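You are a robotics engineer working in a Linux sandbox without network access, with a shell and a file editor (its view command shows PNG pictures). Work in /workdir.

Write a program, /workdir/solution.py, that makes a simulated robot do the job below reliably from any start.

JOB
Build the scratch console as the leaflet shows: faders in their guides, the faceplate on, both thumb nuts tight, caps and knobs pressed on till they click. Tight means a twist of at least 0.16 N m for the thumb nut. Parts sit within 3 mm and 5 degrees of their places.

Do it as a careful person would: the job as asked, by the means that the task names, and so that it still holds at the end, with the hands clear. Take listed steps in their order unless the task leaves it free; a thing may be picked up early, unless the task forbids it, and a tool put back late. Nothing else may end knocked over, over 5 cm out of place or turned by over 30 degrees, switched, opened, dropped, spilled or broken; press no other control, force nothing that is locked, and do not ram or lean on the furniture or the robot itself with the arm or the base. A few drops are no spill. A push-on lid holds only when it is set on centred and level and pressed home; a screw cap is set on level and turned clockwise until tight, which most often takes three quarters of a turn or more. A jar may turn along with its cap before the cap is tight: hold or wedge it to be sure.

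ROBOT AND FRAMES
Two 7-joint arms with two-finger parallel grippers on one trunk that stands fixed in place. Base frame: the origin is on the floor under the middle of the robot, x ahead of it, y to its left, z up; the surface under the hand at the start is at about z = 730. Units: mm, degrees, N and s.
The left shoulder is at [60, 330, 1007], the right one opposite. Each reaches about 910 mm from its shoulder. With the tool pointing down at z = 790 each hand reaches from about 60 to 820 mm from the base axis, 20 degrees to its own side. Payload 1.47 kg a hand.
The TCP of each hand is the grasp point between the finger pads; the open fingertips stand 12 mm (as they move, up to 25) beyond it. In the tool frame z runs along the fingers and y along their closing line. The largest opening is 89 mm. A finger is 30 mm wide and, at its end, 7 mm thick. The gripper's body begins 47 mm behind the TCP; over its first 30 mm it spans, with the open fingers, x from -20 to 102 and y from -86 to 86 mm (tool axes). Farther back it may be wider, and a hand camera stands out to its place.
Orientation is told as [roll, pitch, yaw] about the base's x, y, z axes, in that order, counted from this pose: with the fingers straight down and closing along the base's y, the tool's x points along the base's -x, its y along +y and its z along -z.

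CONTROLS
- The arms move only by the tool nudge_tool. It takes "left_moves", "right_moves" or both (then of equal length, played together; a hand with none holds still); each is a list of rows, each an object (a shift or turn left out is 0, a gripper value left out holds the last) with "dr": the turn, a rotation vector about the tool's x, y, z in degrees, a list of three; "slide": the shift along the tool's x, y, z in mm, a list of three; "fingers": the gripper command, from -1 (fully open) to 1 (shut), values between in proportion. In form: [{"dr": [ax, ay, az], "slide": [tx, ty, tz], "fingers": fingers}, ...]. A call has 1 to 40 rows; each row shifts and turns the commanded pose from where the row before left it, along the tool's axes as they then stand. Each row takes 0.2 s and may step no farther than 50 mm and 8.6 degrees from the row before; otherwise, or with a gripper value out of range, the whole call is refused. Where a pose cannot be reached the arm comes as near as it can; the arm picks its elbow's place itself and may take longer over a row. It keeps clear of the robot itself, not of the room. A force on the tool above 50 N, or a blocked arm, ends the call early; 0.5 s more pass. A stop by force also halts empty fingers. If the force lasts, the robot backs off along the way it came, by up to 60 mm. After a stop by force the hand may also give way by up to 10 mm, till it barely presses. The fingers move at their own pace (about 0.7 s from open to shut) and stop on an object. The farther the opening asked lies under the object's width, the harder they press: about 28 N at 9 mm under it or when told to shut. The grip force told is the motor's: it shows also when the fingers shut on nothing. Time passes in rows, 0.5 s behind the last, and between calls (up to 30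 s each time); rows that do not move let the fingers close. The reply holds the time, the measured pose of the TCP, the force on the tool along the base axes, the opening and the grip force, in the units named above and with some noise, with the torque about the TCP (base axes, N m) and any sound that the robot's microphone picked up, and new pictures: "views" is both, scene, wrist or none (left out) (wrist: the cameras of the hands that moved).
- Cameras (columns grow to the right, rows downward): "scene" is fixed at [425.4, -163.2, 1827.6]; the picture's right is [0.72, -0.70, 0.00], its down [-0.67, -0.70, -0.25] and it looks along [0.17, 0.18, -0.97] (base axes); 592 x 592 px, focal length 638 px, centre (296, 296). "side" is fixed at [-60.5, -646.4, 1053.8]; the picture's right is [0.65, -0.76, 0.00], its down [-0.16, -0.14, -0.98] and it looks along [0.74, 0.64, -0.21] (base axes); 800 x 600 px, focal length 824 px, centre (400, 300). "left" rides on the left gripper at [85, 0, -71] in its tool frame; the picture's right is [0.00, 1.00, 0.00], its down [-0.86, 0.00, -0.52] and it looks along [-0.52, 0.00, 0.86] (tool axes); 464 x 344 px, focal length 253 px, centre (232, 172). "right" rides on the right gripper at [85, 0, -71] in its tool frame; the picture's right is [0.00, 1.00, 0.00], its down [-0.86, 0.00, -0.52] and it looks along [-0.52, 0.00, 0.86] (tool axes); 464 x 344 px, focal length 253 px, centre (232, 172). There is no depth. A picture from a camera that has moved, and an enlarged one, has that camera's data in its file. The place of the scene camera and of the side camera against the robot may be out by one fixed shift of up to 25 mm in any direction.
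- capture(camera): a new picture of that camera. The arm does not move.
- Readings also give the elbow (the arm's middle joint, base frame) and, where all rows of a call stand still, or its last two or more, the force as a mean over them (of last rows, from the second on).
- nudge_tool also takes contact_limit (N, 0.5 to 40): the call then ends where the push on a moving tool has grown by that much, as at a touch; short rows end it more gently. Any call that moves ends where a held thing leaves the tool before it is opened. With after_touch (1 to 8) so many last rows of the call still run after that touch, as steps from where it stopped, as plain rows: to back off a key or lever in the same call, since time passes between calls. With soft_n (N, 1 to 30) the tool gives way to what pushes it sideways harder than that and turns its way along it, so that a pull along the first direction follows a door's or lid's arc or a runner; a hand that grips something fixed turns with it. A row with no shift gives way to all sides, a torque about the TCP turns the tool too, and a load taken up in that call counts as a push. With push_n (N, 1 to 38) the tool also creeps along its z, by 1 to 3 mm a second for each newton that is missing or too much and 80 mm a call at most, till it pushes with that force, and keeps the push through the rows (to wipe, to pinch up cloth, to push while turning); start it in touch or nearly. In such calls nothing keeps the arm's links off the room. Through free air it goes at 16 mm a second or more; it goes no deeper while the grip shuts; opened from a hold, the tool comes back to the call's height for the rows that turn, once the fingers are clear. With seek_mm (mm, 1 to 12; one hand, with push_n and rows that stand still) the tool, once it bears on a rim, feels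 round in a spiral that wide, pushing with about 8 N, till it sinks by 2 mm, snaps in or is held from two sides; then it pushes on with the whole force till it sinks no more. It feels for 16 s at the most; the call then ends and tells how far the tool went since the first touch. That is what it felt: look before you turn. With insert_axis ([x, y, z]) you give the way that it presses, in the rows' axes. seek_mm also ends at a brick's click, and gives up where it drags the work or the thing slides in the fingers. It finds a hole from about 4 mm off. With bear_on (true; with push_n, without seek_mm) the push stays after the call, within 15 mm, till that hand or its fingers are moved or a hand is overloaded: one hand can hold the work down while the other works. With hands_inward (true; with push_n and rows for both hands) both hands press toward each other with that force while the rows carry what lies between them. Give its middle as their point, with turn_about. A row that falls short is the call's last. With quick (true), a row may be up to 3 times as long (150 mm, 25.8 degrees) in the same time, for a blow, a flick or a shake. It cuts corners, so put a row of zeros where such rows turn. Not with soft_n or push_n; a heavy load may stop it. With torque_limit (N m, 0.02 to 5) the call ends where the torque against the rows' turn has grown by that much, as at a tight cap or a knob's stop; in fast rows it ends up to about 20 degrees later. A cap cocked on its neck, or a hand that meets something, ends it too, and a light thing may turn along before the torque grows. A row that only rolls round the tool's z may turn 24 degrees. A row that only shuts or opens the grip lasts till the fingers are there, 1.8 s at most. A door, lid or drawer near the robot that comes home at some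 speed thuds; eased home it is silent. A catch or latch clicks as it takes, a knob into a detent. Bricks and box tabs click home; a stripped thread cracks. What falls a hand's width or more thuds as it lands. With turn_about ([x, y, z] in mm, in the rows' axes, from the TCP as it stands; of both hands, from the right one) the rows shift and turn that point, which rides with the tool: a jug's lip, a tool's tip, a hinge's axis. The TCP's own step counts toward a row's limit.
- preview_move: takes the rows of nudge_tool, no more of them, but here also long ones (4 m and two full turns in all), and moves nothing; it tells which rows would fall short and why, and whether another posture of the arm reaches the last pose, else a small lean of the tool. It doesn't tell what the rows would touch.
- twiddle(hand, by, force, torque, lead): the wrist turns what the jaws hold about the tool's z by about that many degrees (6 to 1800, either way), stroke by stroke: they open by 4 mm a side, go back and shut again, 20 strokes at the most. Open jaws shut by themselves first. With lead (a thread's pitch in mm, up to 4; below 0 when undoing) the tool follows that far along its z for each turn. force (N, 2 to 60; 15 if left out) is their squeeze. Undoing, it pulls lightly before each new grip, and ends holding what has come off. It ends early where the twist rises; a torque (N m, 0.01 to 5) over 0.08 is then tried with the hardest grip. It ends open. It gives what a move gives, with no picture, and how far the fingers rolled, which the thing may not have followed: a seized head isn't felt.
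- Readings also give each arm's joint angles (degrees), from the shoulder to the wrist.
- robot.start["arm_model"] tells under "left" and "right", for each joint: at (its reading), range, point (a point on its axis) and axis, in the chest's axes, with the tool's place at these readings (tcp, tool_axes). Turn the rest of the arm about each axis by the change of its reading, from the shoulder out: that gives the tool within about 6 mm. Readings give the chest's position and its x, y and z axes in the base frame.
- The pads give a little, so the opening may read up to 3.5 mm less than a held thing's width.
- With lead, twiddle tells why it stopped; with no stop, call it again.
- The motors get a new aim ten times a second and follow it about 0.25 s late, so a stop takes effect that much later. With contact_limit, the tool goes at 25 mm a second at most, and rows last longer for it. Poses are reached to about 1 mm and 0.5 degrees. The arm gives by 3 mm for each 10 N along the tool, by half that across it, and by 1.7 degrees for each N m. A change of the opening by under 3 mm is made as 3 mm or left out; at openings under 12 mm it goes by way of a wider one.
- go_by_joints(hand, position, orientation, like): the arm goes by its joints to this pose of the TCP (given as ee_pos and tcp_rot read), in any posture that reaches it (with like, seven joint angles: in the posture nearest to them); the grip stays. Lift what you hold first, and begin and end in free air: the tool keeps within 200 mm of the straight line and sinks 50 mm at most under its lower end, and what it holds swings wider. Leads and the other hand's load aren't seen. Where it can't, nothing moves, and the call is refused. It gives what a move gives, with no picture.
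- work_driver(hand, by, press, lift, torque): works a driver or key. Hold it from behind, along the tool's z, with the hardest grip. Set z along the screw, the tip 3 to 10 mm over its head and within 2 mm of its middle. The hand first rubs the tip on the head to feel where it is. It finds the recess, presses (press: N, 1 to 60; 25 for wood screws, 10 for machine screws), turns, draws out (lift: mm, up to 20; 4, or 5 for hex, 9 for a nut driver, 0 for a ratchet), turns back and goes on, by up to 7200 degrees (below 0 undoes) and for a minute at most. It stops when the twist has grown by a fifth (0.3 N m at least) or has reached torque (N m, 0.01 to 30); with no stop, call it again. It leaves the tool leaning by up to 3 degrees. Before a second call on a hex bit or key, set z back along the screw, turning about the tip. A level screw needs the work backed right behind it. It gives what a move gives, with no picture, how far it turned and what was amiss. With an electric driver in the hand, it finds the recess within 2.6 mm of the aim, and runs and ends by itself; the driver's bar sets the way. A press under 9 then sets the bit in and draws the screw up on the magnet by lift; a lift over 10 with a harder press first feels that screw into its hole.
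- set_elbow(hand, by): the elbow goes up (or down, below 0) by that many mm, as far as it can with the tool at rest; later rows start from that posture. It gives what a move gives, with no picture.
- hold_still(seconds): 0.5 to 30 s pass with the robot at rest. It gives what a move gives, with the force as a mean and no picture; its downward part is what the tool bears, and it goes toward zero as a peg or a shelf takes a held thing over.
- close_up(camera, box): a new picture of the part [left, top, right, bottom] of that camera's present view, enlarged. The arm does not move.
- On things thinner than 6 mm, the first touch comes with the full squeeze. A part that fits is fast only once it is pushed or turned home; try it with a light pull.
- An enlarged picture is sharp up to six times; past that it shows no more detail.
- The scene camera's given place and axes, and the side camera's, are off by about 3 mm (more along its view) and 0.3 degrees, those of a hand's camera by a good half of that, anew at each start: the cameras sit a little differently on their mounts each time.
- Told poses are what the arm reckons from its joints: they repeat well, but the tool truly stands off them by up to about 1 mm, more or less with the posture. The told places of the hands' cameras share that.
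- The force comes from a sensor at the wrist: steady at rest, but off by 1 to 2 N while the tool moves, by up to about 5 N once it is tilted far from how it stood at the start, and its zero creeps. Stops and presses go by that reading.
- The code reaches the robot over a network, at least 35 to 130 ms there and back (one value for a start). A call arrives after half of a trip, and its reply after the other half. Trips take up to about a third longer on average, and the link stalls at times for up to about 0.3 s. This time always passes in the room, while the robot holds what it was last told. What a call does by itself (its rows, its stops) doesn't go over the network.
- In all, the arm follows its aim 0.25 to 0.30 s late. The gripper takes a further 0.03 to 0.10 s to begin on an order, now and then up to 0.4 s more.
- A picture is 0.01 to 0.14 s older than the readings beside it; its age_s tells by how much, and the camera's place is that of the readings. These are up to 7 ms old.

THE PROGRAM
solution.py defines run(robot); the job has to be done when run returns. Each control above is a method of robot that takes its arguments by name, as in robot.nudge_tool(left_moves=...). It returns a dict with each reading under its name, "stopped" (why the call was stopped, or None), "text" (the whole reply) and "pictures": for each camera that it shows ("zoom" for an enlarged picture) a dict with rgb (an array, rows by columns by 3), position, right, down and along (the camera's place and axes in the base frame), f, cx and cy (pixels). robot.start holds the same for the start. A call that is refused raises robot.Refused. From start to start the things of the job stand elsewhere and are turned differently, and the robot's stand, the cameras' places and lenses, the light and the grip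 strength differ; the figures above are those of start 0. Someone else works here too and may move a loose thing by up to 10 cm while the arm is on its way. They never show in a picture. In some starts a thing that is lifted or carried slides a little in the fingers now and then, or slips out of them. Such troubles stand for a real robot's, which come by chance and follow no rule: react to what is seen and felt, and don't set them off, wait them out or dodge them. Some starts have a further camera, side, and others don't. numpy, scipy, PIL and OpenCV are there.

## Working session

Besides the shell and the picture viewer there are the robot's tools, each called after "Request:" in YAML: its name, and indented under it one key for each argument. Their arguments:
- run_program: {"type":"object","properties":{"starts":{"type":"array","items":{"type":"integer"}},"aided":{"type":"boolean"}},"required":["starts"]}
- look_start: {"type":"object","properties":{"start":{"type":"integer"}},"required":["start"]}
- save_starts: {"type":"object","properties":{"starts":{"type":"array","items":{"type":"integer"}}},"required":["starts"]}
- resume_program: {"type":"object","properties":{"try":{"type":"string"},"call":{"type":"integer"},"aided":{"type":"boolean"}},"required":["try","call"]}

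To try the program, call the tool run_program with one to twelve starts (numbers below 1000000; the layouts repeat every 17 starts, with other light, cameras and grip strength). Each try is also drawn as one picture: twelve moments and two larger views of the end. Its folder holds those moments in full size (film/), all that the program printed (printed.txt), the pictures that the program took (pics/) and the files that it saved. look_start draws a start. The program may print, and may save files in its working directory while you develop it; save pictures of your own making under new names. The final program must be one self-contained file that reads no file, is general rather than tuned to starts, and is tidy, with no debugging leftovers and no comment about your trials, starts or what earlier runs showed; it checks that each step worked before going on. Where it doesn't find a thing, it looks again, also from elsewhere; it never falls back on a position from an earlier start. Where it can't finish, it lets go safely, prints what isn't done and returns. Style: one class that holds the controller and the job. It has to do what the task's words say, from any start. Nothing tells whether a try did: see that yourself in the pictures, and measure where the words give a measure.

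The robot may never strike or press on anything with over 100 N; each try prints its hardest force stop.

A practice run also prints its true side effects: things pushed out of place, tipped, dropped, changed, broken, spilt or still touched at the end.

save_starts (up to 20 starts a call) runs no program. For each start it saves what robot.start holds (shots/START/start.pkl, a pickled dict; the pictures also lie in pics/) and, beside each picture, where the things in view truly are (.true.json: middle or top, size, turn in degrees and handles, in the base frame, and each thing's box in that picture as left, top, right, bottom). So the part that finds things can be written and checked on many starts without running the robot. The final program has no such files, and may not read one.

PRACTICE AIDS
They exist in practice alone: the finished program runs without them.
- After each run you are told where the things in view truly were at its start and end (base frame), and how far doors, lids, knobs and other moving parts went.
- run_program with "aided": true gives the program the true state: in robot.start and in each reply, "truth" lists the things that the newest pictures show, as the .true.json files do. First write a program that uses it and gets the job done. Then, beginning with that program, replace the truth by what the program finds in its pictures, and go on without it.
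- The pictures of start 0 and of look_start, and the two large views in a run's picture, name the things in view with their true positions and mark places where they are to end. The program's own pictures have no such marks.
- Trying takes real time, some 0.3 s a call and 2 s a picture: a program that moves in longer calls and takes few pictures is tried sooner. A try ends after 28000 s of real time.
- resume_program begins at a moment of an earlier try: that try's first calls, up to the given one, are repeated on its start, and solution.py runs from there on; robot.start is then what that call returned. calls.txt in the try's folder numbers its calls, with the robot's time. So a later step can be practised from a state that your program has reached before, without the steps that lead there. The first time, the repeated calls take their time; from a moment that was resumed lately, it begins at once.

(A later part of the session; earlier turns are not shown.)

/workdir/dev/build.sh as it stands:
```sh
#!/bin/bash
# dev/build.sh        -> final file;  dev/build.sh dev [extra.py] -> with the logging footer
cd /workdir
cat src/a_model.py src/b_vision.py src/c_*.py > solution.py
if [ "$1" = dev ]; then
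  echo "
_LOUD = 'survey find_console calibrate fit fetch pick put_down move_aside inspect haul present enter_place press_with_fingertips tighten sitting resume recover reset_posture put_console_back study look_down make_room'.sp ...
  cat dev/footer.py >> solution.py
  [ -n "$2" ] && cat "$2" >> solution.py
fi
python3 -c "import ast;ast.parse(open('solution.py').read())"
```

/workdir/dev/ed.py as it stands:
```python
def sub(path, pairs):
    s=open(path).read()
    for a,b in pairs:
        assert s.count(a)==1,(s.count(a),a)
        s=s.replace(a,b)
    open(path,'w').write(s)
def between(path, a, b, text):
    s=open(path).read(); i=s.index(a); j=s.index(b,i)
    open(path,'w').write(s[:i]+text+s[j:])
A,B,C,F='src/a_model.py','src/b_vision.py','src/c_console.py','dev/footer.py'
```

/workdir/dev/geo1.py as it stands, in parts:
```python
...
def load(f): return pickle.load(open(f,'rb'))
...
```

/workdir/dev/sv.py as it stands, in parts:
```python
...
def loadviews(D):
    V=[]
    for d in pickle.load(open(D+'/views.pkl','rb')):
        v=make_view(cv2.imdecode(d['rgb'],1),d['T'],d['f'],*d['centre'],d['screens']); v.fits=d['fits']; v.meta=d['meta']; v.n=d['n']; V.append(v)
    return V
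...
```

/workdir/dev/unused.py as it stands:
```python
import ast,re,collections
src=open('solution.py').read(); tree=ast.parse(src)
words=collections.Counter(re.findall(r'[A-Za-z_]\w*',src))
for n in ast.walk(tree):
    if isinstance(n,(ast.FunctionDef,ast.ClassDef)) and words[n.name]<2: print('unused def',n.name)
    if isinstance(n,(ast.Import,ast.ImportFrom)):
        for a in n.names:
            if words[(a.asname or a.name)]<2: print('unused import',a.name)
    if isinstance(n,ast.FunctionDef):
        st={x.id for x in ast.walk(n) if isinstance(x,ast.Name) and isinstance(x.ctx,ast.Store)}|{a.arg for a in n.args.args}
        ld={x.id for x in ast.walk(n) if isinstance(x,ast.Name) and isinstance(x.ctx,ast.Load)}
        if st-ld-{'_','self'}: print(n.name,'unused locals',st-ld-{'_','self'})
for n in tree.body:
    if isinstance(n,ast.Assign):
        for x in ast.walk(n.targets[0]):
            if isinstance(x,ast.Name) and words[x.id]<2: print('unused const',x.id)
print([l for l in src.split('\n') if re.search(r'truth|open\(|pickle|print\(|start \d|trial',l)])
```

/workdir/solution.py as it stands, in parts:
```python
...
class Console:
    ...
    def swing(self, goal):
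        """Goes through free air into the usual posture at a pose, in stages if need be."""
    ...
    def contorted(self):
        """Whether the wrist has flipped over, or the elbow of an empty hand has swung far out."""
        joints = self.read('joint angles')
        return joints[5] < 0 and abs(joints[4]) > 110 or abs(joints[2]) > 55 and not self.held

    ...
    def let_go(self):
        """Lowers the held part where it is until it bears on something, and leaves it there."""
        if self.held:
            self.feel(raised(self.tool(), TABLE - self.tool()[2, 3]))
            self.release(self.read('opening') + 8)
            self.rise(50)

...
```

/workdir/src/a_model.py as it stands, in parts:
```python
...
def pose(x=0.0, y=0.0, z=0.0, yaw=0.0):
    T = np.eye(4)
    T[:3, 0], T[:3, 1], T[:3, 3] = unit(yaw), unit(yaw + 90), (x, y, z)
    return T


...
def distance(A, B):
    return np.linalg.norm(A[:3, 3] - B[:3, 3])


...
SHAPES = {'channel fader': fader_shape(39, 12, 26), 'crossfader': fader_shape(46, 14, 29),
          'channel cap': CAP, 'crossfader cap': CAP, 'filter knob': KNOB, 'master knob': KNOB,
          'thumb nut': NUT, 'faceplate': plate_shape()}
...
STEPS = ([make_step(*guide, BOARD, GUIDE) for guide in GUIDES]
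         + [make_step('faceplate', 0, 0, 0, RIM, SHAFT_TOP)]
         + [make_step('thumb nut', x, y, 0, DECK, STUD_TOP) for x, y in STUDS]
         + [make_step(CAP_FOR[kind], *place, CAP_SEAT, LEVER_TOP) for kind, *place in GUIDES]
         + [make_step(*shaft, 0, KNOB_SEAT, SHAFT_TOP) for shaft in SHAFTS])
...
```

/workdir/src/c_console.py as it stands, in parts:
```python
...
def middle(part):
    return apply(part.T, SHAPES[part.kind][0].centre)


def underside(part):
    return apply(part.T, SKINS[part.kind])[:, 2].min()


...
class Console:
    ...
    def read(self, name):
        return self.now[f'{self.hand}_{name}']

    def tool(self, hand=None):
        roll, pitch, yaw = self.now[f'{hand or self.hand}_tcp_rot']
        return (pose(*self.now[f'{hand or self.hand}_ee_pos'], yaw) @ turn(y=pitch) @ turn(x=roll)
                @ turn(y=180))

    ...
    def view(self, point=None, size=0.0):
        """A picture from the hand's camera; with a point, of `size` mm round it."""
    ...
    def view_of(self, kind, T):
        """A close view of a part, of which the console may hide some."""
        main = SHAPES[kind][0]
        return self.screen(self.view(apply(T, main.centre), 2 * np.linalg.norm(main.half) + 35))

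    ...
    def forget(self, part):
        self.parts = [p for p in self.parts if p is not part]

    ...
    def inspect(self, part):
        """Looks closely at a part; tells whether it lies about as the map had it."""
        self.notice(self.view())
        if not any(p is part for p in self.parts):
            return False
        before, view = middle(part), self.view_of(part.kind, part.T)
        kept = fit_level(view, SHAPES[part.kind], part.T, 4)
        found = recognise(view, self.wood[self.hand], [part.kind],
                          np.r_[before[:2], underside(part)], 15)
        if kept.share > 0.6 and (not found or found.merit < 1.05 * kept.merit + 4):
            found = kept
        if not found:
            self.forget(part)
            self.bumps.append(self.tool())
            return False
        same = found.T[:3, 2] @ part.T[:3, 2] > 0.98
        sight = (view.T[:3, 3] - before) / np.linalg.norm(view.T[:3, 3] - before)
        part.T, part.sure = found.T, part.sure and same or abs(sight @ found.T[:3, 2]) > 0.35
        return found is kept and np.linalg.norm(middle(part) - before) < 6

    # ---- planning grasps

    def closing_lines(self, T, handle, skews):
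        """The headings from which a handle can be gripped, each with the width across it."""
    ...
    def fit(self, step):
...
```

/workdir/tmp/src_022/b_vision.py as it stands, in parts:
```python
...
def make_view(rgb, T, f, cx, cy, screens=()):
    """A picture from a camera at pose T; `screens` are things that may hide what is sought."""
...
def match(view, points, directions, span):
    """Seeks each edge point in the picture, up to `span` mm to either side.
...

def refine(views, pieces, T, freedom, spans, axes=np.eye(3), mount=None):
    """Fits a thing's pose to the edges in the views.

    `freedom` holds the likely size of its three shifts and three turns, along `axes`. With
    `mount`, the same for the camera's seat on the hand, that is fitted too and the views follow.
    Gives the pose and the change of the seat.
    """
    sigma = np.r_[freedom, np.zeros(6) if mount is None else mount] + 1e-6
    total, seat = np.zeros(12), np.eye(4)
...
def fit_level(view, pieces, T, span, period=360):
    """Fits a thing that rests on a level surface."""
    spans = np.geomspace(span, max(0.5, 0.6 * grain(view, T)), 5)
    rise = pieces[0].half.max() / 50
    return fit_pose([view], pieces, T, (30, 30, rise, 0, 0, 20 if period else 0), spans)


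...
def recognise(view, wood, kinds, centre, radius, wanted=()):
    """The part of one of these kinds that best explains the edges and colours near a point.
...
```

View /workdir/runs/022_start60/film.png

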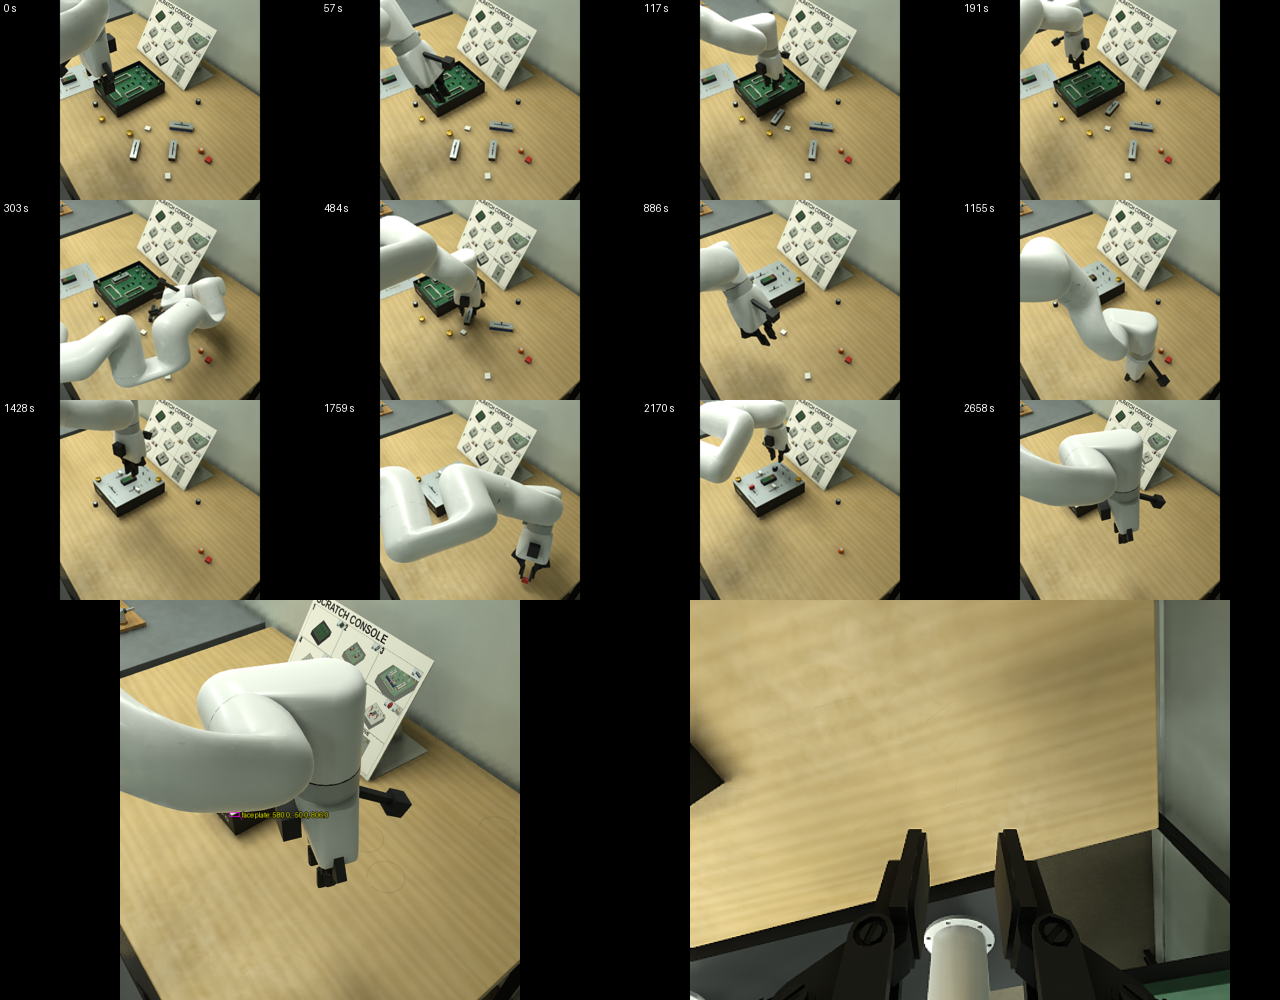

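```bash
cd /workdir; n=$(grep -n "could not be taken" runs/022_start62/log.txt | head -1 | cut -d: -f1); m=$(grep -n "^fit channel cap" runs/022_start62/log.txt | head -1 | cut -d: -f1); sed -n "${m},$((n+40))p" runs/022_start62/log.txt | grep -v "feel\|grip \|travel\|support" | cut -c1-190 | head -150
```

```text
fit channel cap 
  fetch channel cap 
    find -> channel cap<605.8 -156.6 736.1 x11 t90> 0.96/65 
    fitting_grasp -> None 
    inspect channel cap<605.8 -156.6 736.1 x11 t90> 0.96/65 
      recognise view158 [ 615.2 -154.9  730. ] 15 -> channel cap<605.0 -156.8 736.2 x12 t90> 0.95/63
    inspect -> True 
    find -> channel cap<605.0 -156.8 736.2 x12 t90> 0.96/65 
    fitting_grasp -> None 
    move_aside channel cap<605.0 -156.8 736.2 x12 t90> 0.96/65 
      moving_plan -> (grasp(<614.3 -154.9 757.2 x12> w22 o36),<580.0 -175.0 757.1 x-43>) 
      pick channel cap<605.0 -156.8 736.2 x12 t90> 0.96/65 grasp(<614.3 -154.9 757.2 x12> w22 o36) 
        inspect channel cap<605.0 -156.8 736.2 x12 t90> 0.96/65 
          recognise view160 [ 614.3 -154.9  730.1] 15 -> channel cap<605.1 -156.9 736.3 x12 t90> 0.97/67
        inspect -> True 
      pick -> True 
      put_down <579.6 -174.7 757.2 x-43> 
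        check_hold -> True 
    find -> channel cap<573.4 -168.6 736.1 x-44 t90> 0.96/65 
    fitting_grasp -> None 
    move_aside channel cap<573.4 -168.6 736.1 x-44 t90> 0.96/65 
      moving_plan -> (grasp(<595.9 -190.2 757.0 x136 t60> w22 o36),<539.6 -160.8 761.2 x137 t30>) 
      pick channel cap<573.4 -168.6 736.1 x-44 t90> 0.96/65 grasp(<595.9 -190.2 757.0 x136 t60> w22 o36) 
        inspect channel cap<573.4 -168.6 736.1 x-44 t90> 0.96/65 
          recognise view163 [ 580.3 -175.2  730. ] 15 -> channel cap<587.9 -182.8 736.1 x136 t90> 0.98/41
        inspect -> False 
      pick -> False 
    find -> channel cap<587.9 -182.8 736.1 x136 t90> 0.96/65 
    fitting_grasp -> None 
      reset_posture 
        swing <524.6 -208.8 990.0 x15> @<524.7 -209.9 990.0 x15> F[-0.1  0.3 -0.4] o36.4 t1277 [ 10   1   4 112   0  67   0]
    inspect channel cap<587.9 -182.8 736.1 x136 t90> 0.96/65 
      recognise view165 [ 581.1 -176.2  730. ] 15 -> channel cap<574.0 -168.7 736.2 x-45 t90> 0.98/67
    inspect -> False 
    find -> channel cap<574.0 -168.7 736.2 x-45 t90> 0.96/65 
    fitting_grasp -> None 
    move_aside channel cap<574.0 -168.7 736.2 x-45 t90> 0.96/65 
      moving_plan -> (grasp(<596.1 -190.7 757.1 x135 t60> w22 o36),<539.6 -160.8 761.2 x137 t30>) 
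      pick channel cap<574.0 -168.7 736.2 x-45 t90> 0.96/65 grasp(<596.1 -190.7 757.1 x135 t60> w22 o36) 
        inspect channel cap<574.0 -168.7 736.2 x-45 t90> 0.96/65 
          recognise view167 [ 580.8 -175.4  730.1] 15 -> channel cap<588.1 -183.3 736.2 x136 t90> 0.98/41
        inspect -> False 
      pick -> False 
    find -> channel cap<588.1 -183.3 736.2 x136 t90> 0.96/65 
    fitting_grasp -> None 
      reset_posture 
        swing <524.7 -209.2 990.0 x15> @<524.8 -209.1 990.1 x15> F[0.2 0.4 0.5] o36.4 t1294 [ 11   1   3 112   0  67   0]
    inspect channel cap<588.1 -183.3 736.2 x136 t90> 0.96/65 
      recognise view169 [ 581.3 -176.6  730.1] 15 -> channel cap<573.8 -168.5 736.2 x-45 t90> 0.98/67
    inspect -> False 
    find -> channel cap<573.8 -168.5 736.2 x-45 t90> 0.96/65 
    fitting_grasp -> None 
    move_aside channel cap<573.8 -168.5 736.2 x-45 t90> 0.96/65 
      moving_plan -> (grasp(<595.9 -190.6 757.2 x135 t60> w22 o36),<539.6 -160.8 761.2 x137 t30>) 
      pick channel cap<573.8 -168.5 736.2 x-45 t90> 0.96/65 grasp(<595.9 -190.6 757.2 x135 t60> w22 o36) 
        inspect channel cap<573.8 -168.5 736.2 x-45 t90> 0.96/65 
          recognise view171 [ 580.5 -175.2  730.1] 15 -> channel cap<588.0 -183.0 736.2 x136 t90> 0.98/41
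        inspect -> False 
      pick -> False 
    find -> channel cap<588.0 -183.0 736.2 x136 t90> 0.96/65 
    fitting_grasp -> None 
      reset_posture 
        swing <524.7 -209.2 990.0 x15> @<524.6 -209.3 990.2 x14> F[-0.3  0.1 -0.6] o36.4 t1311 [ 10   1   5 112   0  67   0]
    inspect channel cap<588.0 -183.0 736.2 x136 t90> 0.96/65 
      recognise view173 [ 581.2 -176.4  730.1] 15 -> channel cap<573.7 -168.5 736.3 x-45 t90> 0.98/67
    inspect -> False 
    find -> channel cap<573.7 -168.5 736.3 x-45 t90> 0.96/65 
    fitting_grasp -> None 
    move_aside channel cap<573.7 -168.5 736.3 x-45 t90> 0.96/65 
      moving_plan -> (grasp(<595.8 -190.5 757.2 x135 t60> w22 o36),<539.6 -160.8 761.2 x137 t30>) 
      pick channel cap<573.7 -168.5 736.3 x-45 t90> 0.96/65 grasp(<595.8 -190.5 757.2 x135 t60> w22 o36) 
        inspect channel cap<573.7 -168.5 736.3 x-45 t90> 0.96/65 
          recognise view175 [ 580.4 -175.2  730.2] 15 -> channel cap<587.9 -183.0 736.3 x136 t90> 0.98/41
        inspect -> False 
      pick -> False 
    find -> channel cap<587.9 -183.0 736.3 x136 t90> 0.96/65 
    fitting_grasp -> None 
      reset_posture 
        swing <524.9 -210.3 990.0 x14> @<524.8 -210.3 990.2 x14> F[0.1 0.2 0. ] o36.4 t1328 [  9   1   5 112   0  67   0]
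    inspect channel cap<587.9 -183.0 736.3 x136 t90> 0.96/65 
      recognise view177 [ 581.1 -176.3  730.2] 15 -> channel cap<574.0 -168.4 736.3 x-45 t90> 0.98/67
    inspect -> False 
    find -> channel cap<574.0 -168.4 736.3 x-45 t90> 0.96/65 
    fitting_grasp -> None 
    move_aside channel cap<574.0 -168.4 736.3 x-45 t90> 0.96/65 
      moving_plan -> (grasp(<596.1 -190.4 757.3 x135 t60> w22 o36),<539.6 -160.8 761.2 x137 t30>) 
      pick channel cap<574.0 -168.4 736.3 x-45 t90> 0.96/65 grasp(<596.1 -190.4 757.3 x135 t60> w22 o36) 
        inspect channel cap<574.0 -168.4 736.3 x-45 t90> 0.96/65 
          recognise view179 [ 580.7 -175.1  730.2] 15 -> channel cap<588.0 -183.2 736.3 x136 t90> 0.99/41
        inspect -> False 
      pick -> False 
    find -> channel cap<588.0 -183.2 736.3 x136 t90> 0.96/65 
    fitting_grasp -> None 
      reset_posture 
        swing <524.7 -209.2 990.0 x15> @<524.6 -210.0 990.6 x14> F[ 0.1  0.1 -0.3] o36.4 t1345 [ 10   1   5 112   0  67   0]
    inspect channel cap<588.0 -183.2 736.3 x136 t90> 0.96/65 
      recognise view181 [ 581.2 -176.6  730.2] 15 -> channel cap<573.7 -168.6 736.4 x-45 t90> 0.98/68
    inspect -> False 
  !! fetch RuntimeError('the channel cap could not be taken') @<588.5 -184.6 816.3 x-43> F[-0.1  0.3 -0.4] o36.4 t1348 [18.8, 25.7, -3.7, 108.9, 2.1, 45.5, 57.3]
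recover 
fit channel cap 
  fetch channel cap 
    find -> channel cap<573.7 -168.6 736.4 x-45 t90> 0.96/65 
    fitting_grasp -> None 
    move_aside channel cap<573.7 -168.6 736.4 x-45 t90> 0.96/65 
      moving_plan -> (grasp(<595.8 -190.7 757.3 x135 t60> w22 o36),<539.6 -160.8 761.2 x137 t30>) 
      pick channel cap<573.7 -168.6 736.4 x-45 t90> 0.96/65 grasp(<595.8 -190.7 757.3 x135 t60> w22 o36) 
        inspect channel cap<573.7 -168.6 736.4 x-45 t90> 0.96/65 
          recognise view183 [ 580.4 -175.3  730.3] 15 -> channel cap<588.3 -183.3 736.4 x135 t90> 0.99/42
        inspect -> False 
      pick -> False 
    find -> channel cap<588.3 -183.3 736.4 x135 t90> 0.96/65 
    fitting_grasp -> None 
      reset_posture 
        swing <524.8 -209.7 990.0 x15> @<524.4 -210.4 990.1 x14> F[ 0.1  0.2 -0.1] o36.4 t1363 [ 12   1   2 112   0  67   0]
    inspect channel cap<588.3 -183.3 736.4 x135 t90> 0.96/65 
      recognise view185 [ 581.5 -176.6  730.3] 15 -> channel cap<573.9 -168.7 736.4 x-45 t90> 0.98/67
    inspect -> False 
    find -> channel cap<573.9 -168.7 736.4 x-45 t90> 0.96/65 
    fitting_grasp -> None 
    move_aside channel cap<573.9 -168.7 736.4 x-45 t90> 0.96/65 
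      moving_plan -> (grasp(<596.0 -190.8 757.4 x135 t60> w22 o36),<539.6 -160.8 761.2 x137 t30>) 
      pick channel cap<573.9 -168.7 736.4 x-45 t90> 0.96/65 grasp(<596.0 -190.8 757.4 x135 t60> w22 o36) 
        inspect channel cap<573.9 -168.7 736.4 x-45 t90> 0.96/65 
          recognise view187 [ 580.6 -175.4  730.3] 15 -> channel cap<587.9 -183.1 736.4 x136 t90> 0.99/41
        inspect -> True 
      pick -> True 
```

```bash
cd /workdir; cat dev/sv.py | head -40; python3 dev/sv.py 022_start62 163 163r 165 165r 187 187r 158r 160r; grep -n "view16[35]\|view187" runs/022_start62/log.txt | cut -c1-200
```

```text
"""sv.py RUNDIR n1 n2 ... : sheet of logged views with their fits -> tmp/m.png"""
from vt import *
def loadviews(D):
    V=[]
    for d in pickle.load(open(D+'/views.pkl','rb')):
        v=make_view(cv2.imdecode(d['rgb'],1),d['T'],d['f'],*d['centre'],d['screens']); v.fits=d['fits']; v.meta=d['meta']; v.n=d['n']; V.append(v)
    return V
if __name__=='__main__':
    D=sorted(glob.glob('runs/%s*'%sys.argv[1]))[0]; V=loadviews(D); ims=[]
    for a in sys.argv[2:]:
        raw=a.endswith('r'); a=a.rstrip('r')
        for n in (range(int(a.split('-')[0]),int(a.split('-')[1])+1) if '-' in a else [int(a)]):
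            if n>=len(V): continue
            v=V[n]; im=cv2.resize(drawv(v,[] if raw else v.fits[-3:]),(464,344)); cv2.putText(im,str(n),(4,16),0,0.55,(255,255,0),2); ims.append(im)
    if len(ims)>9: ims=[cv2.resize(i,None,fx=.7,fy=.7,interpolation=cv2.INTER_AREA) for i in ims]
    sheet(ims,min(len(ims),3) if len(ims)<=9 else 4 if len(ims)<=16 else 5)
1080:          support (view163) <573.6 -168.8 736.1 x-45 t90> 0.77 117
1081:          recognise view163 [ 580.3 -175.2  730. ] 15 -> channel cap<587.9 -182.8 736.1 x136 t90> 0.98/41
1090:      support (view165) <587.4 -182.0 736.2 x135 t90> 0.81 122
1091:      recognise view165 [ 581.1 -176.2  730. ] 15 -> channel cap<574.0 -168.7 736.2 x-45 t90> 0.98/67
1211:          support (view187) <574.4 -169.3 736.4 x-47 t90> 0.90 118
1212:          recognise view187 [ 580.6 -175.4  730.3] 15 -> channel cap<587.9 -183.1 736.4 x136 t90> 0.99/41
```

View /workdir/tmp/m.png

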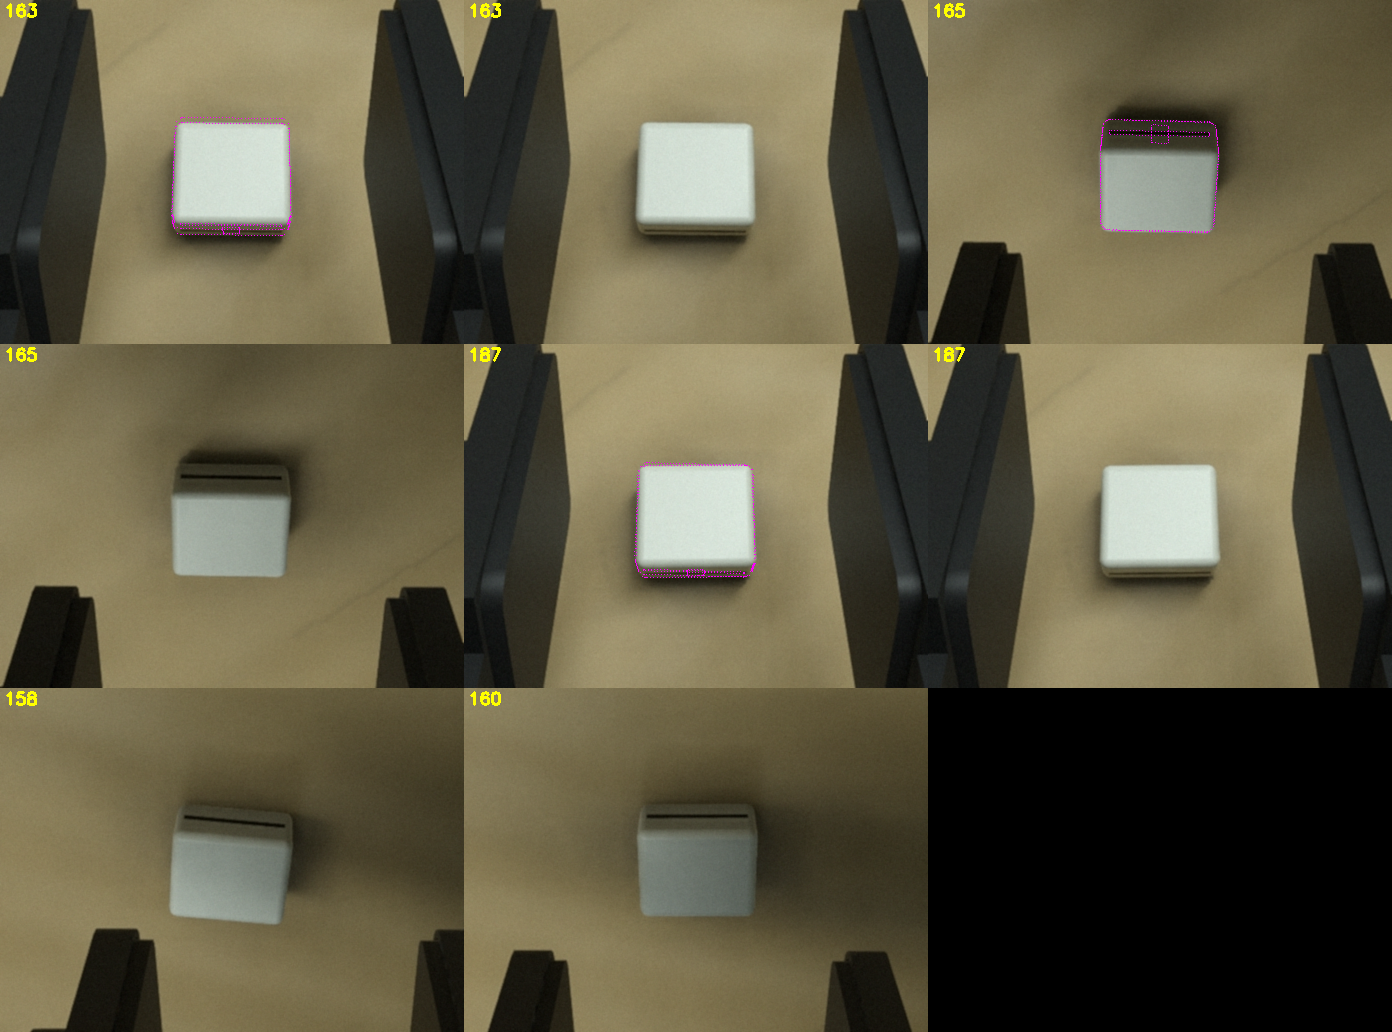

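```bash
cd /workdir; cat dev/vt.py | head -20; cat > tmp/e3.py <<'E'
import sys; sys.path.insert(0,'dev')
from ed import *
sub(C,[('''        before, view = middle(part), self.view_of(part.kind, part.T)
        kept = fit_level(view, SHAPES[part.kind], part.T, 4)
        found = recognise(view, self.wood[self.hand], [part.kind],
                          np.r_[before[:2], underside(part)], 15)
        if kept.share > 0.6 and (not found or found.merit < 1.05 * kept.merit + 4):
            found = kept
        if not found:
            self.forget(part)
            self.bumps.append(self.tool())
            return False
        same = found.T[:3, 2] @ part.T[:3, 2] > 0.98
        sight = (view.T[:3, 3] - before) / np.linalg.norm(view.T[:3, 3] - before)
        part.T, part.sure = found.T, part.sure and same or abs(sight @ found.T[:3, 2]) > 0.35
        return found is kept and np.linalg.norm(middle(part) - before) < 6
''','''        before, view = middle(part), self.view_of(part.kind, part.T)
        found = recognise(view, self.wood[self.hand], [part.kind],
                          np.r_[before[:2], underside(part)], 15)
        guesses = [(part.T, 4)] + [(pose(*(middle(f) - before)[:2]) @ part.T, 1.2)
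                                   for f in [found] if f]
        kept = max((fit_level(view, SHAPES[part.kind], *guess) for guess in guesses),
                   key=lambda fit: fit.merit)
        settled = part.sure and not shows_end(view, part.T) and kept.share > 0.8
        if settled or kept.share > 0.6 and (not found or found.merit < 1.05 * kept.merit + 4):
            found = kept
        if not found:
            self.forget(part)
            self.bumps.append(self.tool())
            return False
        same = found.T[:3, 2] @ part.T[:3, 2] > 0.98
        part.T, part.sure = found.T, part.sure and same or shows_end(view, found.T)
        return found is kept and np.linalg.norm(middle(part) - before) < 6
''')])
sub(B,[('''def refine(views''','''def shows_end(view, T):
    """Whether a view shows enough of a part's top or bottom to tell the one from the other."""
    return abs((view.T - T)[:3, 3] @ T[:3, 2]) > 0.35 * distance(T, view.T)


def refine(views''')])
E
python3 tmp/e3.py
cat > dev/tinspect.py <<'E'
"""replays logged inspections with the old and the new rule"""
import sys,re; sys.path.insert(0,'dev')
from sv import *
exec(open('src/c_console.py').read())
from multiprocessing import Pool
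def one(D):
    V=loadviews(D); L=open(D+'/log.txt').read().split('\n'); out=[]; n=0
    for i,l in enumerate(L):
        m=re.match(r'\s*inspect ([a-z ]+)<([-\d.]+) ([-\d.]+) ([-\d.]+)',l)
        if not m: continue
        for k in range(i+1,min(i+30,len(L))):
            s=re.match(r'\s*support \(view(\d+)\)',L[k])
            if s or 'inspect ->' in L[k]: break
        if not s: continue
        v=V[int(s.group(1))]; kind=m.group(1); p0=np.array(m.groups()[1:],float)
        c=[T for kk,T in v.meta['parts'] if kk==kind and np.linalg.norm(T[:3,3]-p0)<0.2]
        if not c: continue
        part=SimpleNamespace(kind=kind,T=c[0]); n+=1
        pieces=list(SHAPES['chassis'])+sum((s.pieces for s in STEPS[:v.meta['done']]),[])
        before=middle(part)
        found=recognise(v,v.meta['wood'],[kind],np.r_[before[:2],underside(part)],15)
        k0=fit_level(v,SHAPES[kind],part.T,4); k1=k0
        if found: k1=max(k0,fit_level(v,SHAPES[kind],pose(*(middle(found)-before)[:2])@part.T,1.2),key=lambda f:f.merit)
        rule=lambda k:k.share>0.6 and (not found or found.merit<1.05*k.merit+4)
        old,new,settled=rule(k0),rule(k1),not shows_end(v,part.T) and k1.share>0.8
        if old!=(new or settled) or distance(k0.T,k1.T)>0.7 and new:
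            out.append('%s v%d %s old %s new %s settled %s k0 %.2f/%.0f k1 %.2f/%.0f d%.1f found %s'%(D[5:],v.n,kind,old,new,settled,k0.share,k0.merit,k1.share,k1.merit,distance(k0.T,k1.T),found and '%.2f/%.0f a%.0f'%(found.share,found.merit,np.degrees(np.arccos(np.clip(found.T[:3,2]@part.T[:3,2],-1,1))))))
    return n,out
with Pool(4) as p:
    for n,out in p.imap(one,sorted(glob.glob('runs/022_*')+glob.glob('runs/021_*'))):
        print(n); print('\n'.join(out))
E
nproc; time python3 dev/tinspect.py
```

```text
import sys, pickle, json, time, glob
sys.path.insert(0,'dev')
exec(open('src/a_model.py').read()+open('src/b_vision.py').read())
from PIL import Image
np.set_printoptions(suppress=True,linewidth=170,precision=2)
R0=np.diag([-1.,1,-1])
def loadv(f,h='right'):
    p=pickle.load(open(f,'rb')); T=np.eye(4); T[:3,:3]=np.stack([p['right'],p['down'],p['along']],1); T[:3,3]=p['position']
    rd=p['readings']; G=np.eye(4); G[:3,:3]=Rotation.from_euler('xyz',rd[h+'_tcp_rot'],degrees=True).as_matrix()@R0; G[:3,3]=rd[h+'_ee_pos']
    v=make_view(p['rgb'],T,p['f'],p['cx'],p['cy'],[(G,gripper_shape(rd[h+'_opening']))]); v.tool=G; v.readings=rd; return v
def drawv(v,things,sc=1):
    im=cv2.resize(v.rgb.astype(np.uint8),None,fx=sc,fy=sc,interpolation=cv2.INTER_CUBIC)
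    for T,pieces in things:
        P,_=edges(pieces,T,v,3*grain(v,T)/sc)
        for a,b in project(v,P)*sc:
            if 0<=a<im.shape[1] and 0<=b<im.shape[0]: im[int(b),int(a)]=(255,0,255)
    return im
def sheet(ims,cols,out='tmp/m.png'):
    ims=list(ims)
    while len(ims)%cols: ims.append(ims[0]*0)
2
Still running in the background as job /tmp/bash_jobs.1000/a2b919098914 (pid 11070).
```

```bash
cd /workdir; ls /tmp/bash_jobs.1000/a2b919098914; tail -60 /tmp/bash_jobs.1000/a2b919098914/stdout | cut -c1-200; cat /tmp/bash_jobs.1000/a2b919098914/stderr; ps aux | grep tinspect | head; free -m
```

```text
pid
stderr
stdout
waiter
import sys, pickle, json, time, glob
sys.path.insert(0,'dev')
exec(open('src/a_model.py').read()+open('src/b_vision.py').read())
from PIL import Image
np.set_printoptions(suppress=True,linewidth=170,precision=2)
R0=np.diag([-1.,1,-1])
def loadv(f,h='right'):
    p=pickle.load(open(f,'rb')); T=np.eye(4); T[:3,:3]=np.stack([p['right'],p['down'],p['along']],1); T[:3,3]=p['position']
    rd=p['readings']; G=np.eye(4); G[:3,:3]=Rotation.from_euler('xyz',rd[h+'_tcp_rot'],degrees=True).as_matrix()@R0; G[:3,3]=rd[h+'_ee_pos']
    v=make_view(p['rgb'],T,p['f'],p['cx'],p['cy'],[(G,gripper_shape(rd[h+'_opening']))]); v.tool=G; v.readings=rd; return v
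def drawv(v,things,sc=1):
    im=cv2.resize(v.rgb.astype(np.uint8),None,fx=sc,fy=sc,interpolation=cv2.INTER_CUBIC)
    for T,pieces in things:
        P,_=edges(pieces,T,v,3*grain(v,T)/sc)
        for a,b in project(v,P)*sc:
            if 0<=a<im.shape[1] and 0<=b<im.shape[0]: im[int(b),int(a)]=(255,0,255)
    return im
def sheet(ims,cols,out='tmp/m.png'):
    ims=list(ims)
    while len(ims)%cols: ims.append(ims[0]*0)
2
agent    11262  0.0  0.0   4320  2652 ?        S    03:36   0:00 grep tinspect
               total        used        free      shared  buff/cache   available
Mem:            3984        2889        1078          13         236        1095
Swap:              0           0           0
```

```bash
cd /workdir; pkill -f "dev/tinspect.py"; sleep 1; python3 - <<'E'
s=open('dev/tinspect.py').read()
s=s.replace("V=loadviews(D);","V=pickle.load(open(D+'/views.pkl','rb'));")
s=s.replace("v=V[int(s.group(1))];","d=V[int(s.group(1))]; v=make_view(cv2.imdecode(d['rgb'],1),d['T'],d['f'],*d['centre'],d['screens']); v.meta=d['meta']; v.n=d['n'];")
s=s[:s.index('with Pool')]+'''for D in sorted(glob.glob('runs/022_*')+glob.glob('runs/021_*'))[::-1]:
    n,out=one(D); print(D,n); print('\\n'.join(out),flush=True)
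'''
open('dev/tinspect.py','w').write(s)
E
OMP_NUM_THREADS=1 timeout 550 python3 dev/tinspect.py | cut -c1-170
```

```text
runs/022_start63 26

runs/022_start62 59
022_start62 v163 channel cap old False new True settled True k0 0.77/32 k1 0.99/57 d1.0 found 0.98/41 a179
022_start62 v167 channel cap old False new True settled True k0 0.77/32 k1 0.99/57 d1.0 found 0.98/41 a180
022_start62 v171 channel cap old False new True settled True k0 0.77/32 k1 0.99/58 d1.0 found 0.98/41 a179
022_start62 v175 channel cap old False new True settled True k0 0.77/32 k1 0.98/58 d1.0 found 0.98/41 a180
022_start62 v179 channel cap old False new True settled True k0 0.77/33 k1 0.99/58 d1.0 found 0.99/41 a179
022_start62 v183 channel cap old False new True settled True k0 0.77/32 k1 0.99/57 d1.0 found 0.99/42 a180
022_start62 v249 crossfader cap old False new True settled True k0 0.71/25 k1 0.91/50 d2.3 found 0.92/50 a1
022_start62 v311 master knob old False new True settled False k0 0.34/-32 k1 0.90/80 d2.5 found 0.90/79 a0
runs/022_start61 68
022_start61 v214 thumb nut old False new True settled True k0 0.50/-0 k1 0.85/53 d4.7 found 0.86/54 a0
022_start61 v229 channel cap old False new True settled False k0 0.33/-21 k1 0.97/57 d9.4 found 0.97/57 a2
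022_start61 v344 crossfader cap old False new True settled True k0 0.69/23 k1 0.97/55 d2.3 found 0.97/55 a0
runs/022_start60 62
022_start60 v73 channel fader old True new True settled True k0 0.67/60 k1 0.89/136 d1.7 found 0.78/67 a180
runs/022_start59 52
022_start59 v270 filter knob old False new True settled True k0 0.44/-10 k1 0.80/49 d6.7 found 0.81/50 a0
runs/022_start58 61
022_start58 v52 channel fader old False new True settled True k0 0.62/40 k1 0.86/125 d1.8 found 0.77/66 a180
022_start58 v314 channel cap old False new True settled False k0 0.53/3 k1 0.95/55 d5.6 found 0.95/55 a0
runs/021_start57 37

runs/021_start56 15
021_start56 v57 crossfader old False new True settled False k0 0.83/143 k1 0.95/190 d5.4 found 0.95/190 a0
021_start56 v106 crossfader old False new True settled True k0 0.21/-72 k1 0.96/114 d7.9 found 0.95/110 a0
runs/021_start54 60
021_start54 v165 thumb nut old False new True settled False k0 0.39/-16 k1 0.79/44 d8.5 found 0.79/44 a1
021_start54 v200 channel cap old False new True settled False k0 0.52/2 k1 0.97/58 d1.7 found 0.97/57 a1
runs/021_start53 62
021_start53 v31 channel fader old False new True settled False k0 0.78/117 k1 0.90/156 d4.4 found 0.90/158 a0
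021_start53 v289 thumb nut old False new True settled False k0 0.53/4 k1 0.79/43 d1.5 found 0.79/42 a0
021_start53 v326 channel cap old False new True settled False k0 0.53/5 k1 0.96/64 d4.6 found 0.95/64 a0
runs/021_start52 50
021_start52 v113 thumb nut old False new True settled True k0 0.44/-8 k1 0.80/45 d6.0 found 0.81/46 a0
runs/021_start51 22
```

```bash
cd /workdir; cat > tmp/e4.py <<'E'
import sys; sys.path.insert(0,'dev')
from ed import *
sub(C,[('''        guesses = [(part.T, 4)] + [(pose(*(middle(f) - before)[:2]) @ part.T, 1.2)
                                   for f in [found] if f]
        kept = max((fit_level(view, SHAPES[part.kind], *guess) for guess in guesses),
                   key=lambda fit: fit.merit)
''','''        kept = fit_level(view, SHAPES[part.kind], part.T, 4)
        if found:
            moved = pose(*(middle(found) - before)[:2]) @ part.T
            kept = max(kept, fit_level(view, SHAPES[part.kind], moved, 1.2), key=lambda f: f.merit)
''')])
E
python3 tmp/e4.py; cat > dev/loops.py <<'E'
import glob,re,sys
for f in sorted(glob.glob('runs/%s*/log.txt'%sys.argv[1])):
    L=open(f).read().split('\n'); idx=[i for i,l in enumerate(L) if re.match(r'(fit |recover|put_console)',l)]+[len(L)]
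    for a,b in zip(idx,idx[1:]):
        S=L[a:b]; nf=sum('find ->' in l for l in S); pf=sum('pick -> False' in l for l in S); st=sum(re.match(r'\s*study ',l) is not None for l in S); ld=sum(re.match(r'\s*look_down [-\d]',l) is not None and '->' not in l for l in S)
        if nf>=6 or pf>=2 or st>=2: print(f[5:16],a+1,L[a][:22],'finds',nf,'pickfalse',pf,'studies',st,'looks',ld)
E
python3 dev/loops.py 022; n=$(grep -n "cannot be gripped" runs/022_start58/log.txt | head -1 | cut -d: -f1); sed -n "$((n-30)),$((n+110))p" runs/022_start58/log.txt | grep -v "feel\|grip \|travel\|support\|look_down" | cut -c1-170
```

```text
022_start58 207 fit channel fader  finds 6 pickfalse 2 studies 0 looks 3
022_start58 1280 fit faceplate  finds 1 pickfalse 0 studies 2 looks 15
022_start58 1475 fit faceplate  finds 1 pickfalse 0 studies 2 looks 15
022_start58 2220 fit channel cap  finds 6 pickfalse 0 studies 0 looks 0
022_start59 856 fit channel cap  finds 2 pickfalse 0 studies 2 looks 10
022_start59 1848 fit filter knob  finds 1 pickfalse 0 studies 4 looks 13
022_start60 340 fit channel fader  finds 8 pickfalse 2 studies 0 looks 5
022_start60 898 fit channel cap  finds 6 pickfalse 0 studies 0 looks 0
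022_start60 1544 fit crossfader cap  finds 7 pickfalse 1 studies 0 looks 0
022_start61 356 fit faceplate  finds 1 pickfalse 1 studies 2 looks 19
022_start61 582 fit faceplate  finds 1 pickfalse 0 studies 2 looks 13
022_start61 763 fit faceplate  finds 1 pickfalse 0 studies 2 looks 12
022_start61 940 fit faceplate  finds 1 pickfalse 0 studies 2 looks 13
022_start61 1217 fit thumb nut  finds 9 pickfalse 3 studies 0 looks 6
022_start62 765 fit thumb nut  finds 3 pickfalse 0 studies 2 looks 10
022_start62 1040 fit channel cap  finds 12 pickfalse 5 studies 0 looks 0
022_start63 734 fit faceplate  finds 1 pickfalse 0 studies 2 looks 14
        locate view117 <572.5 81.9 793.8 x-91 t45> 0.63/33
        locate view118 <611.3 72.7 798.3 x178 t90> 0.51/2
        locate view119 <565.9 68.2 826.4 x-86 t30> 0.51/3
        locate view120 <565.3 84.5 826.4 x-85 t30> 0.58/20
        locate view117 <494.4 28.8 795.9 x179> 0.54/8
        locate view118 <541.7 69.8 838.2 x70 t30> 0.49/-3
        locate view119 <564.6 71.2 838.2 x-91 t30> 0.44/-17
        locate view120 <563.7 79.0 838.0 x-88 t30> 0.43/-17
        locate view117 <498.8 191.6 787.3 x-91 t90> 0.61/36
        locate view118 <573.5 119.9 783.0 x88 t45> 0.50/-1
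        locate view119 <480.1 182.0 815.0 x-179 t30> 0.55/15
        locate view120 <568.0 98.8 815.1 x-85 t30> 0.56/15
        locate view117 <574.1 146.0 793.7 x-92 t45> 0.59/34
        locate view118 <566.1 115.6 794.1 x87 t45> 0.45/-19
        locate view119 <496.3 183.3 826.2 x177 t30> 0.52/5
        locate view120 <542.7 167.1 794.0 x179 t45> 0.68/70
        locate view117 <529.0 144.9 805.8 x89 t45> 0.66/61
        locate view118 <543.3 119.9 837.9 x-74 t30> 0.48/-4
        locate view119 <504.5 172.5 809.9 x88 t90> 0.56/16
        locate view120 <540.9 156.1 805.7 x179 t45> 0.64/55
        tilted (view117,view118,view119,view120) <402.6 75.3 807.8 x32 t47> 0.67/140
        tilted (view117,view118,view119,view120) <395.9 87.2 809.8 x32 t31> 0.81/245
        tilted (view117,view118,view119,view120) <395.8 87.2 809.8 x32 t31> 0.82/251
    find -> crossfader<395.8 87.2 809.8 x32 t31> cpu67.9
    fitting_grasp -> None 
    move_aside crossfader<395.8 87.2 809.8 x32 t31> 
      moving_plan -> None cpu2.8
      moving_plan -> None cpu1.3
      make_room crossfader<395.8 87.2 809.8 x32 t31> 
        FORGET crossfader<395.8 87.2 809.8 x32 t31> by make_room view 120
      !! make_room RuntimeError('the crossfader cannot be gripped where it lies') @<476.9 44.6 947.6 x-43> F[ 0.  -0.2 -0.5] o20.0 t652 [36.7, 18.0, 6.1, 97.2, -2.0, 64.5
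recover 
fit crossfader 
  resume crossfader 
    sitting crossfader [ 0.   3.7  7.4 11.1] 
  resume -> False 
  fetch crossfader 
          reset_posture 
            swing <533.4 -409.4 990.0 x-10> @<533.5 -409.4 990.4 x-9> F[ 0.3 -0.1 -0.5] o20.0 t724 [  0   1 -10 112   0  67   0]
      study crossfader (view133,view134,view135,view136) array (43.20,54.30,66.00) 
        locate view133 <461.4 153.3 772.9 x-2> 0.64/33
        locate view134 <466.9 131.9 786.9 x88 t90> 0.55/7
        locate view135 <455.8 155.6 773.2 x-0> 0.49/-1
        locate view136 <455.6 33.0 787.1 x88 t90> 0.54/8
        locate view133 <463.8 155.1 784.3 x178> 0.63/54
        locate view134 <468.5 151.5 783.9 x178> 0.42/-36
        locate view135 <465.2 156.9 784.2 x-2> 0.60/43
        locate view136 <417.0 86.0 826.3 x53 t30> 0.54/10
        locate view133 <460.5 155.1 795.3 x178> 0.75/118
        locate view134 <429.1 121.4 809.7 x94 t90> 0.32/-42
        locate view135 <457.9 58.7 796.0 x-2> 0.49/-5
        locate view136 <413.1 74.1 805.6 x32 t45> 0.49/-5
        locate view133 <485.5 41.2 815.2 x-23 t30> 0.72/42
        locate view134 <514.1 28.9 815.0 x-169 t30> 0.57/16
        locate view135 <466.5 46.9 815.2 x-157 t30> 0.65/25
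        locate view136 <416.3 53.9 787.0 x122 t90> 0.65/25
        locate view133 <474.6 48.6 826.2 x-23 t30> 0.62/25
        locate view134 <456.5 28.0 798.1 x-92 t90> 0.43/-18
        locate view135 <462.6 54.0 826.1 x-163 t30> 0.57/16
        locate view136 <462.9 33.4 826.3 x168 t30> 0.51/2
        locate view133 <457.7 56.5 809.7 x-92 t90> 0.74/32
        locate view134 <453.2 32.9 809.7 x-92 t90> 0.60/19
        locate view135 <469.8 60.4 837.9 x-163 t30> 0.53/6
        locate view136 <467.3 29.7 837.6 x168 t30> 0.52/5
        locate view133 <451.8 192.6 787.2 x-92 t90> 0.90/112
        locate view134 <460.3 150.8 815.0 x172 t30> 0.38/-29
        locate view135 <460.0 157.5 815.2 x-179 t30> 0.59/20
        locate view136 <480.2 192.8 786.9 x-92 t90> 0.68/24
        locate view133 <455.0 154.7 826.2 x0 t30> 0.68/50
        locate view134 <464.3 169.0 798.0 x88 t90> 0.46/-9
        locate view135 <478.5 186.4 793.5 x-2 t45> 0.57/30
        locate view136 <518.7 167.8 793.8 x178 t45> 0.68/70
        locate view133 <441.3 191.8 810.3 x-92 t90> 0.61/50
        locate view134 <502.6 153.8 838.0 x164 t30> 0.46/-12
        locate view135 <475.2 195.2 810.2 x-92 t90> 0.64/40
        locate view136 <499.3 157.1 805.6 x178 t45> 0.63/51
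        locate view133 <365.1 122.8 786.8 x178 t90> 0.63/36
        locate view134 <390.9 98.1 786.9 x-58 t90> 0.70/33
        locate view135 <377.4 102.9 773.3 x89> 0.70/34
        locate view136 <324.0 65.1 815.1 x130 t30> 0.61/24
        locate view133 <434.0 156.0 784.6 x179> 0.51/2
        locate view134 <408.6 65.1 784.4 x32> 0.65/37
        locate view135 <386.1 106.2 784.2 x88> 0.72/50
        locate view136 <336.4 60.2 826.3 x-130 t30> 0.56/9
        locate view133 <439.6 155.7 795.1 x-2> 0.77/117
        locate view134 <394.1 89.5 796.0 x32> 0.69/29
        locate view135 <410.6 154.4 809.9 x178 t90> 0.62/37
        locate view136 <415.5 75.5 805.6 x32 t45> 0.54/16
        locate view133 <364.2 86.3 786.9 x179 t90> 0.61/29
        locate view134 <397.4 76.7 815.1 x-149 t30> 0.64/18
        locate view135 <346.2 90.5 787.0 x-2 t90> 0.77/27
        locate view136 <404.2 86.3 815.1 x53 t30> 0.53/8
        locate view133 <386.6 23.8 784.6 x-1> 0.51/6
```

```bash
cd /workdir
rm -rf tmp/src_028; cp -r src tmp/src_028; dev/build.sh; python3 dev/unused.py; awk 'length>100' solution.py; dev/build.sh dev
```

```text
unused def run
unused def __init__
["            print(f'Stopped: {trouble}. Not fitted:',", "            print('The console is built, but could not be slid back to where it stood.')", "            print('The console is built.')"]
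```

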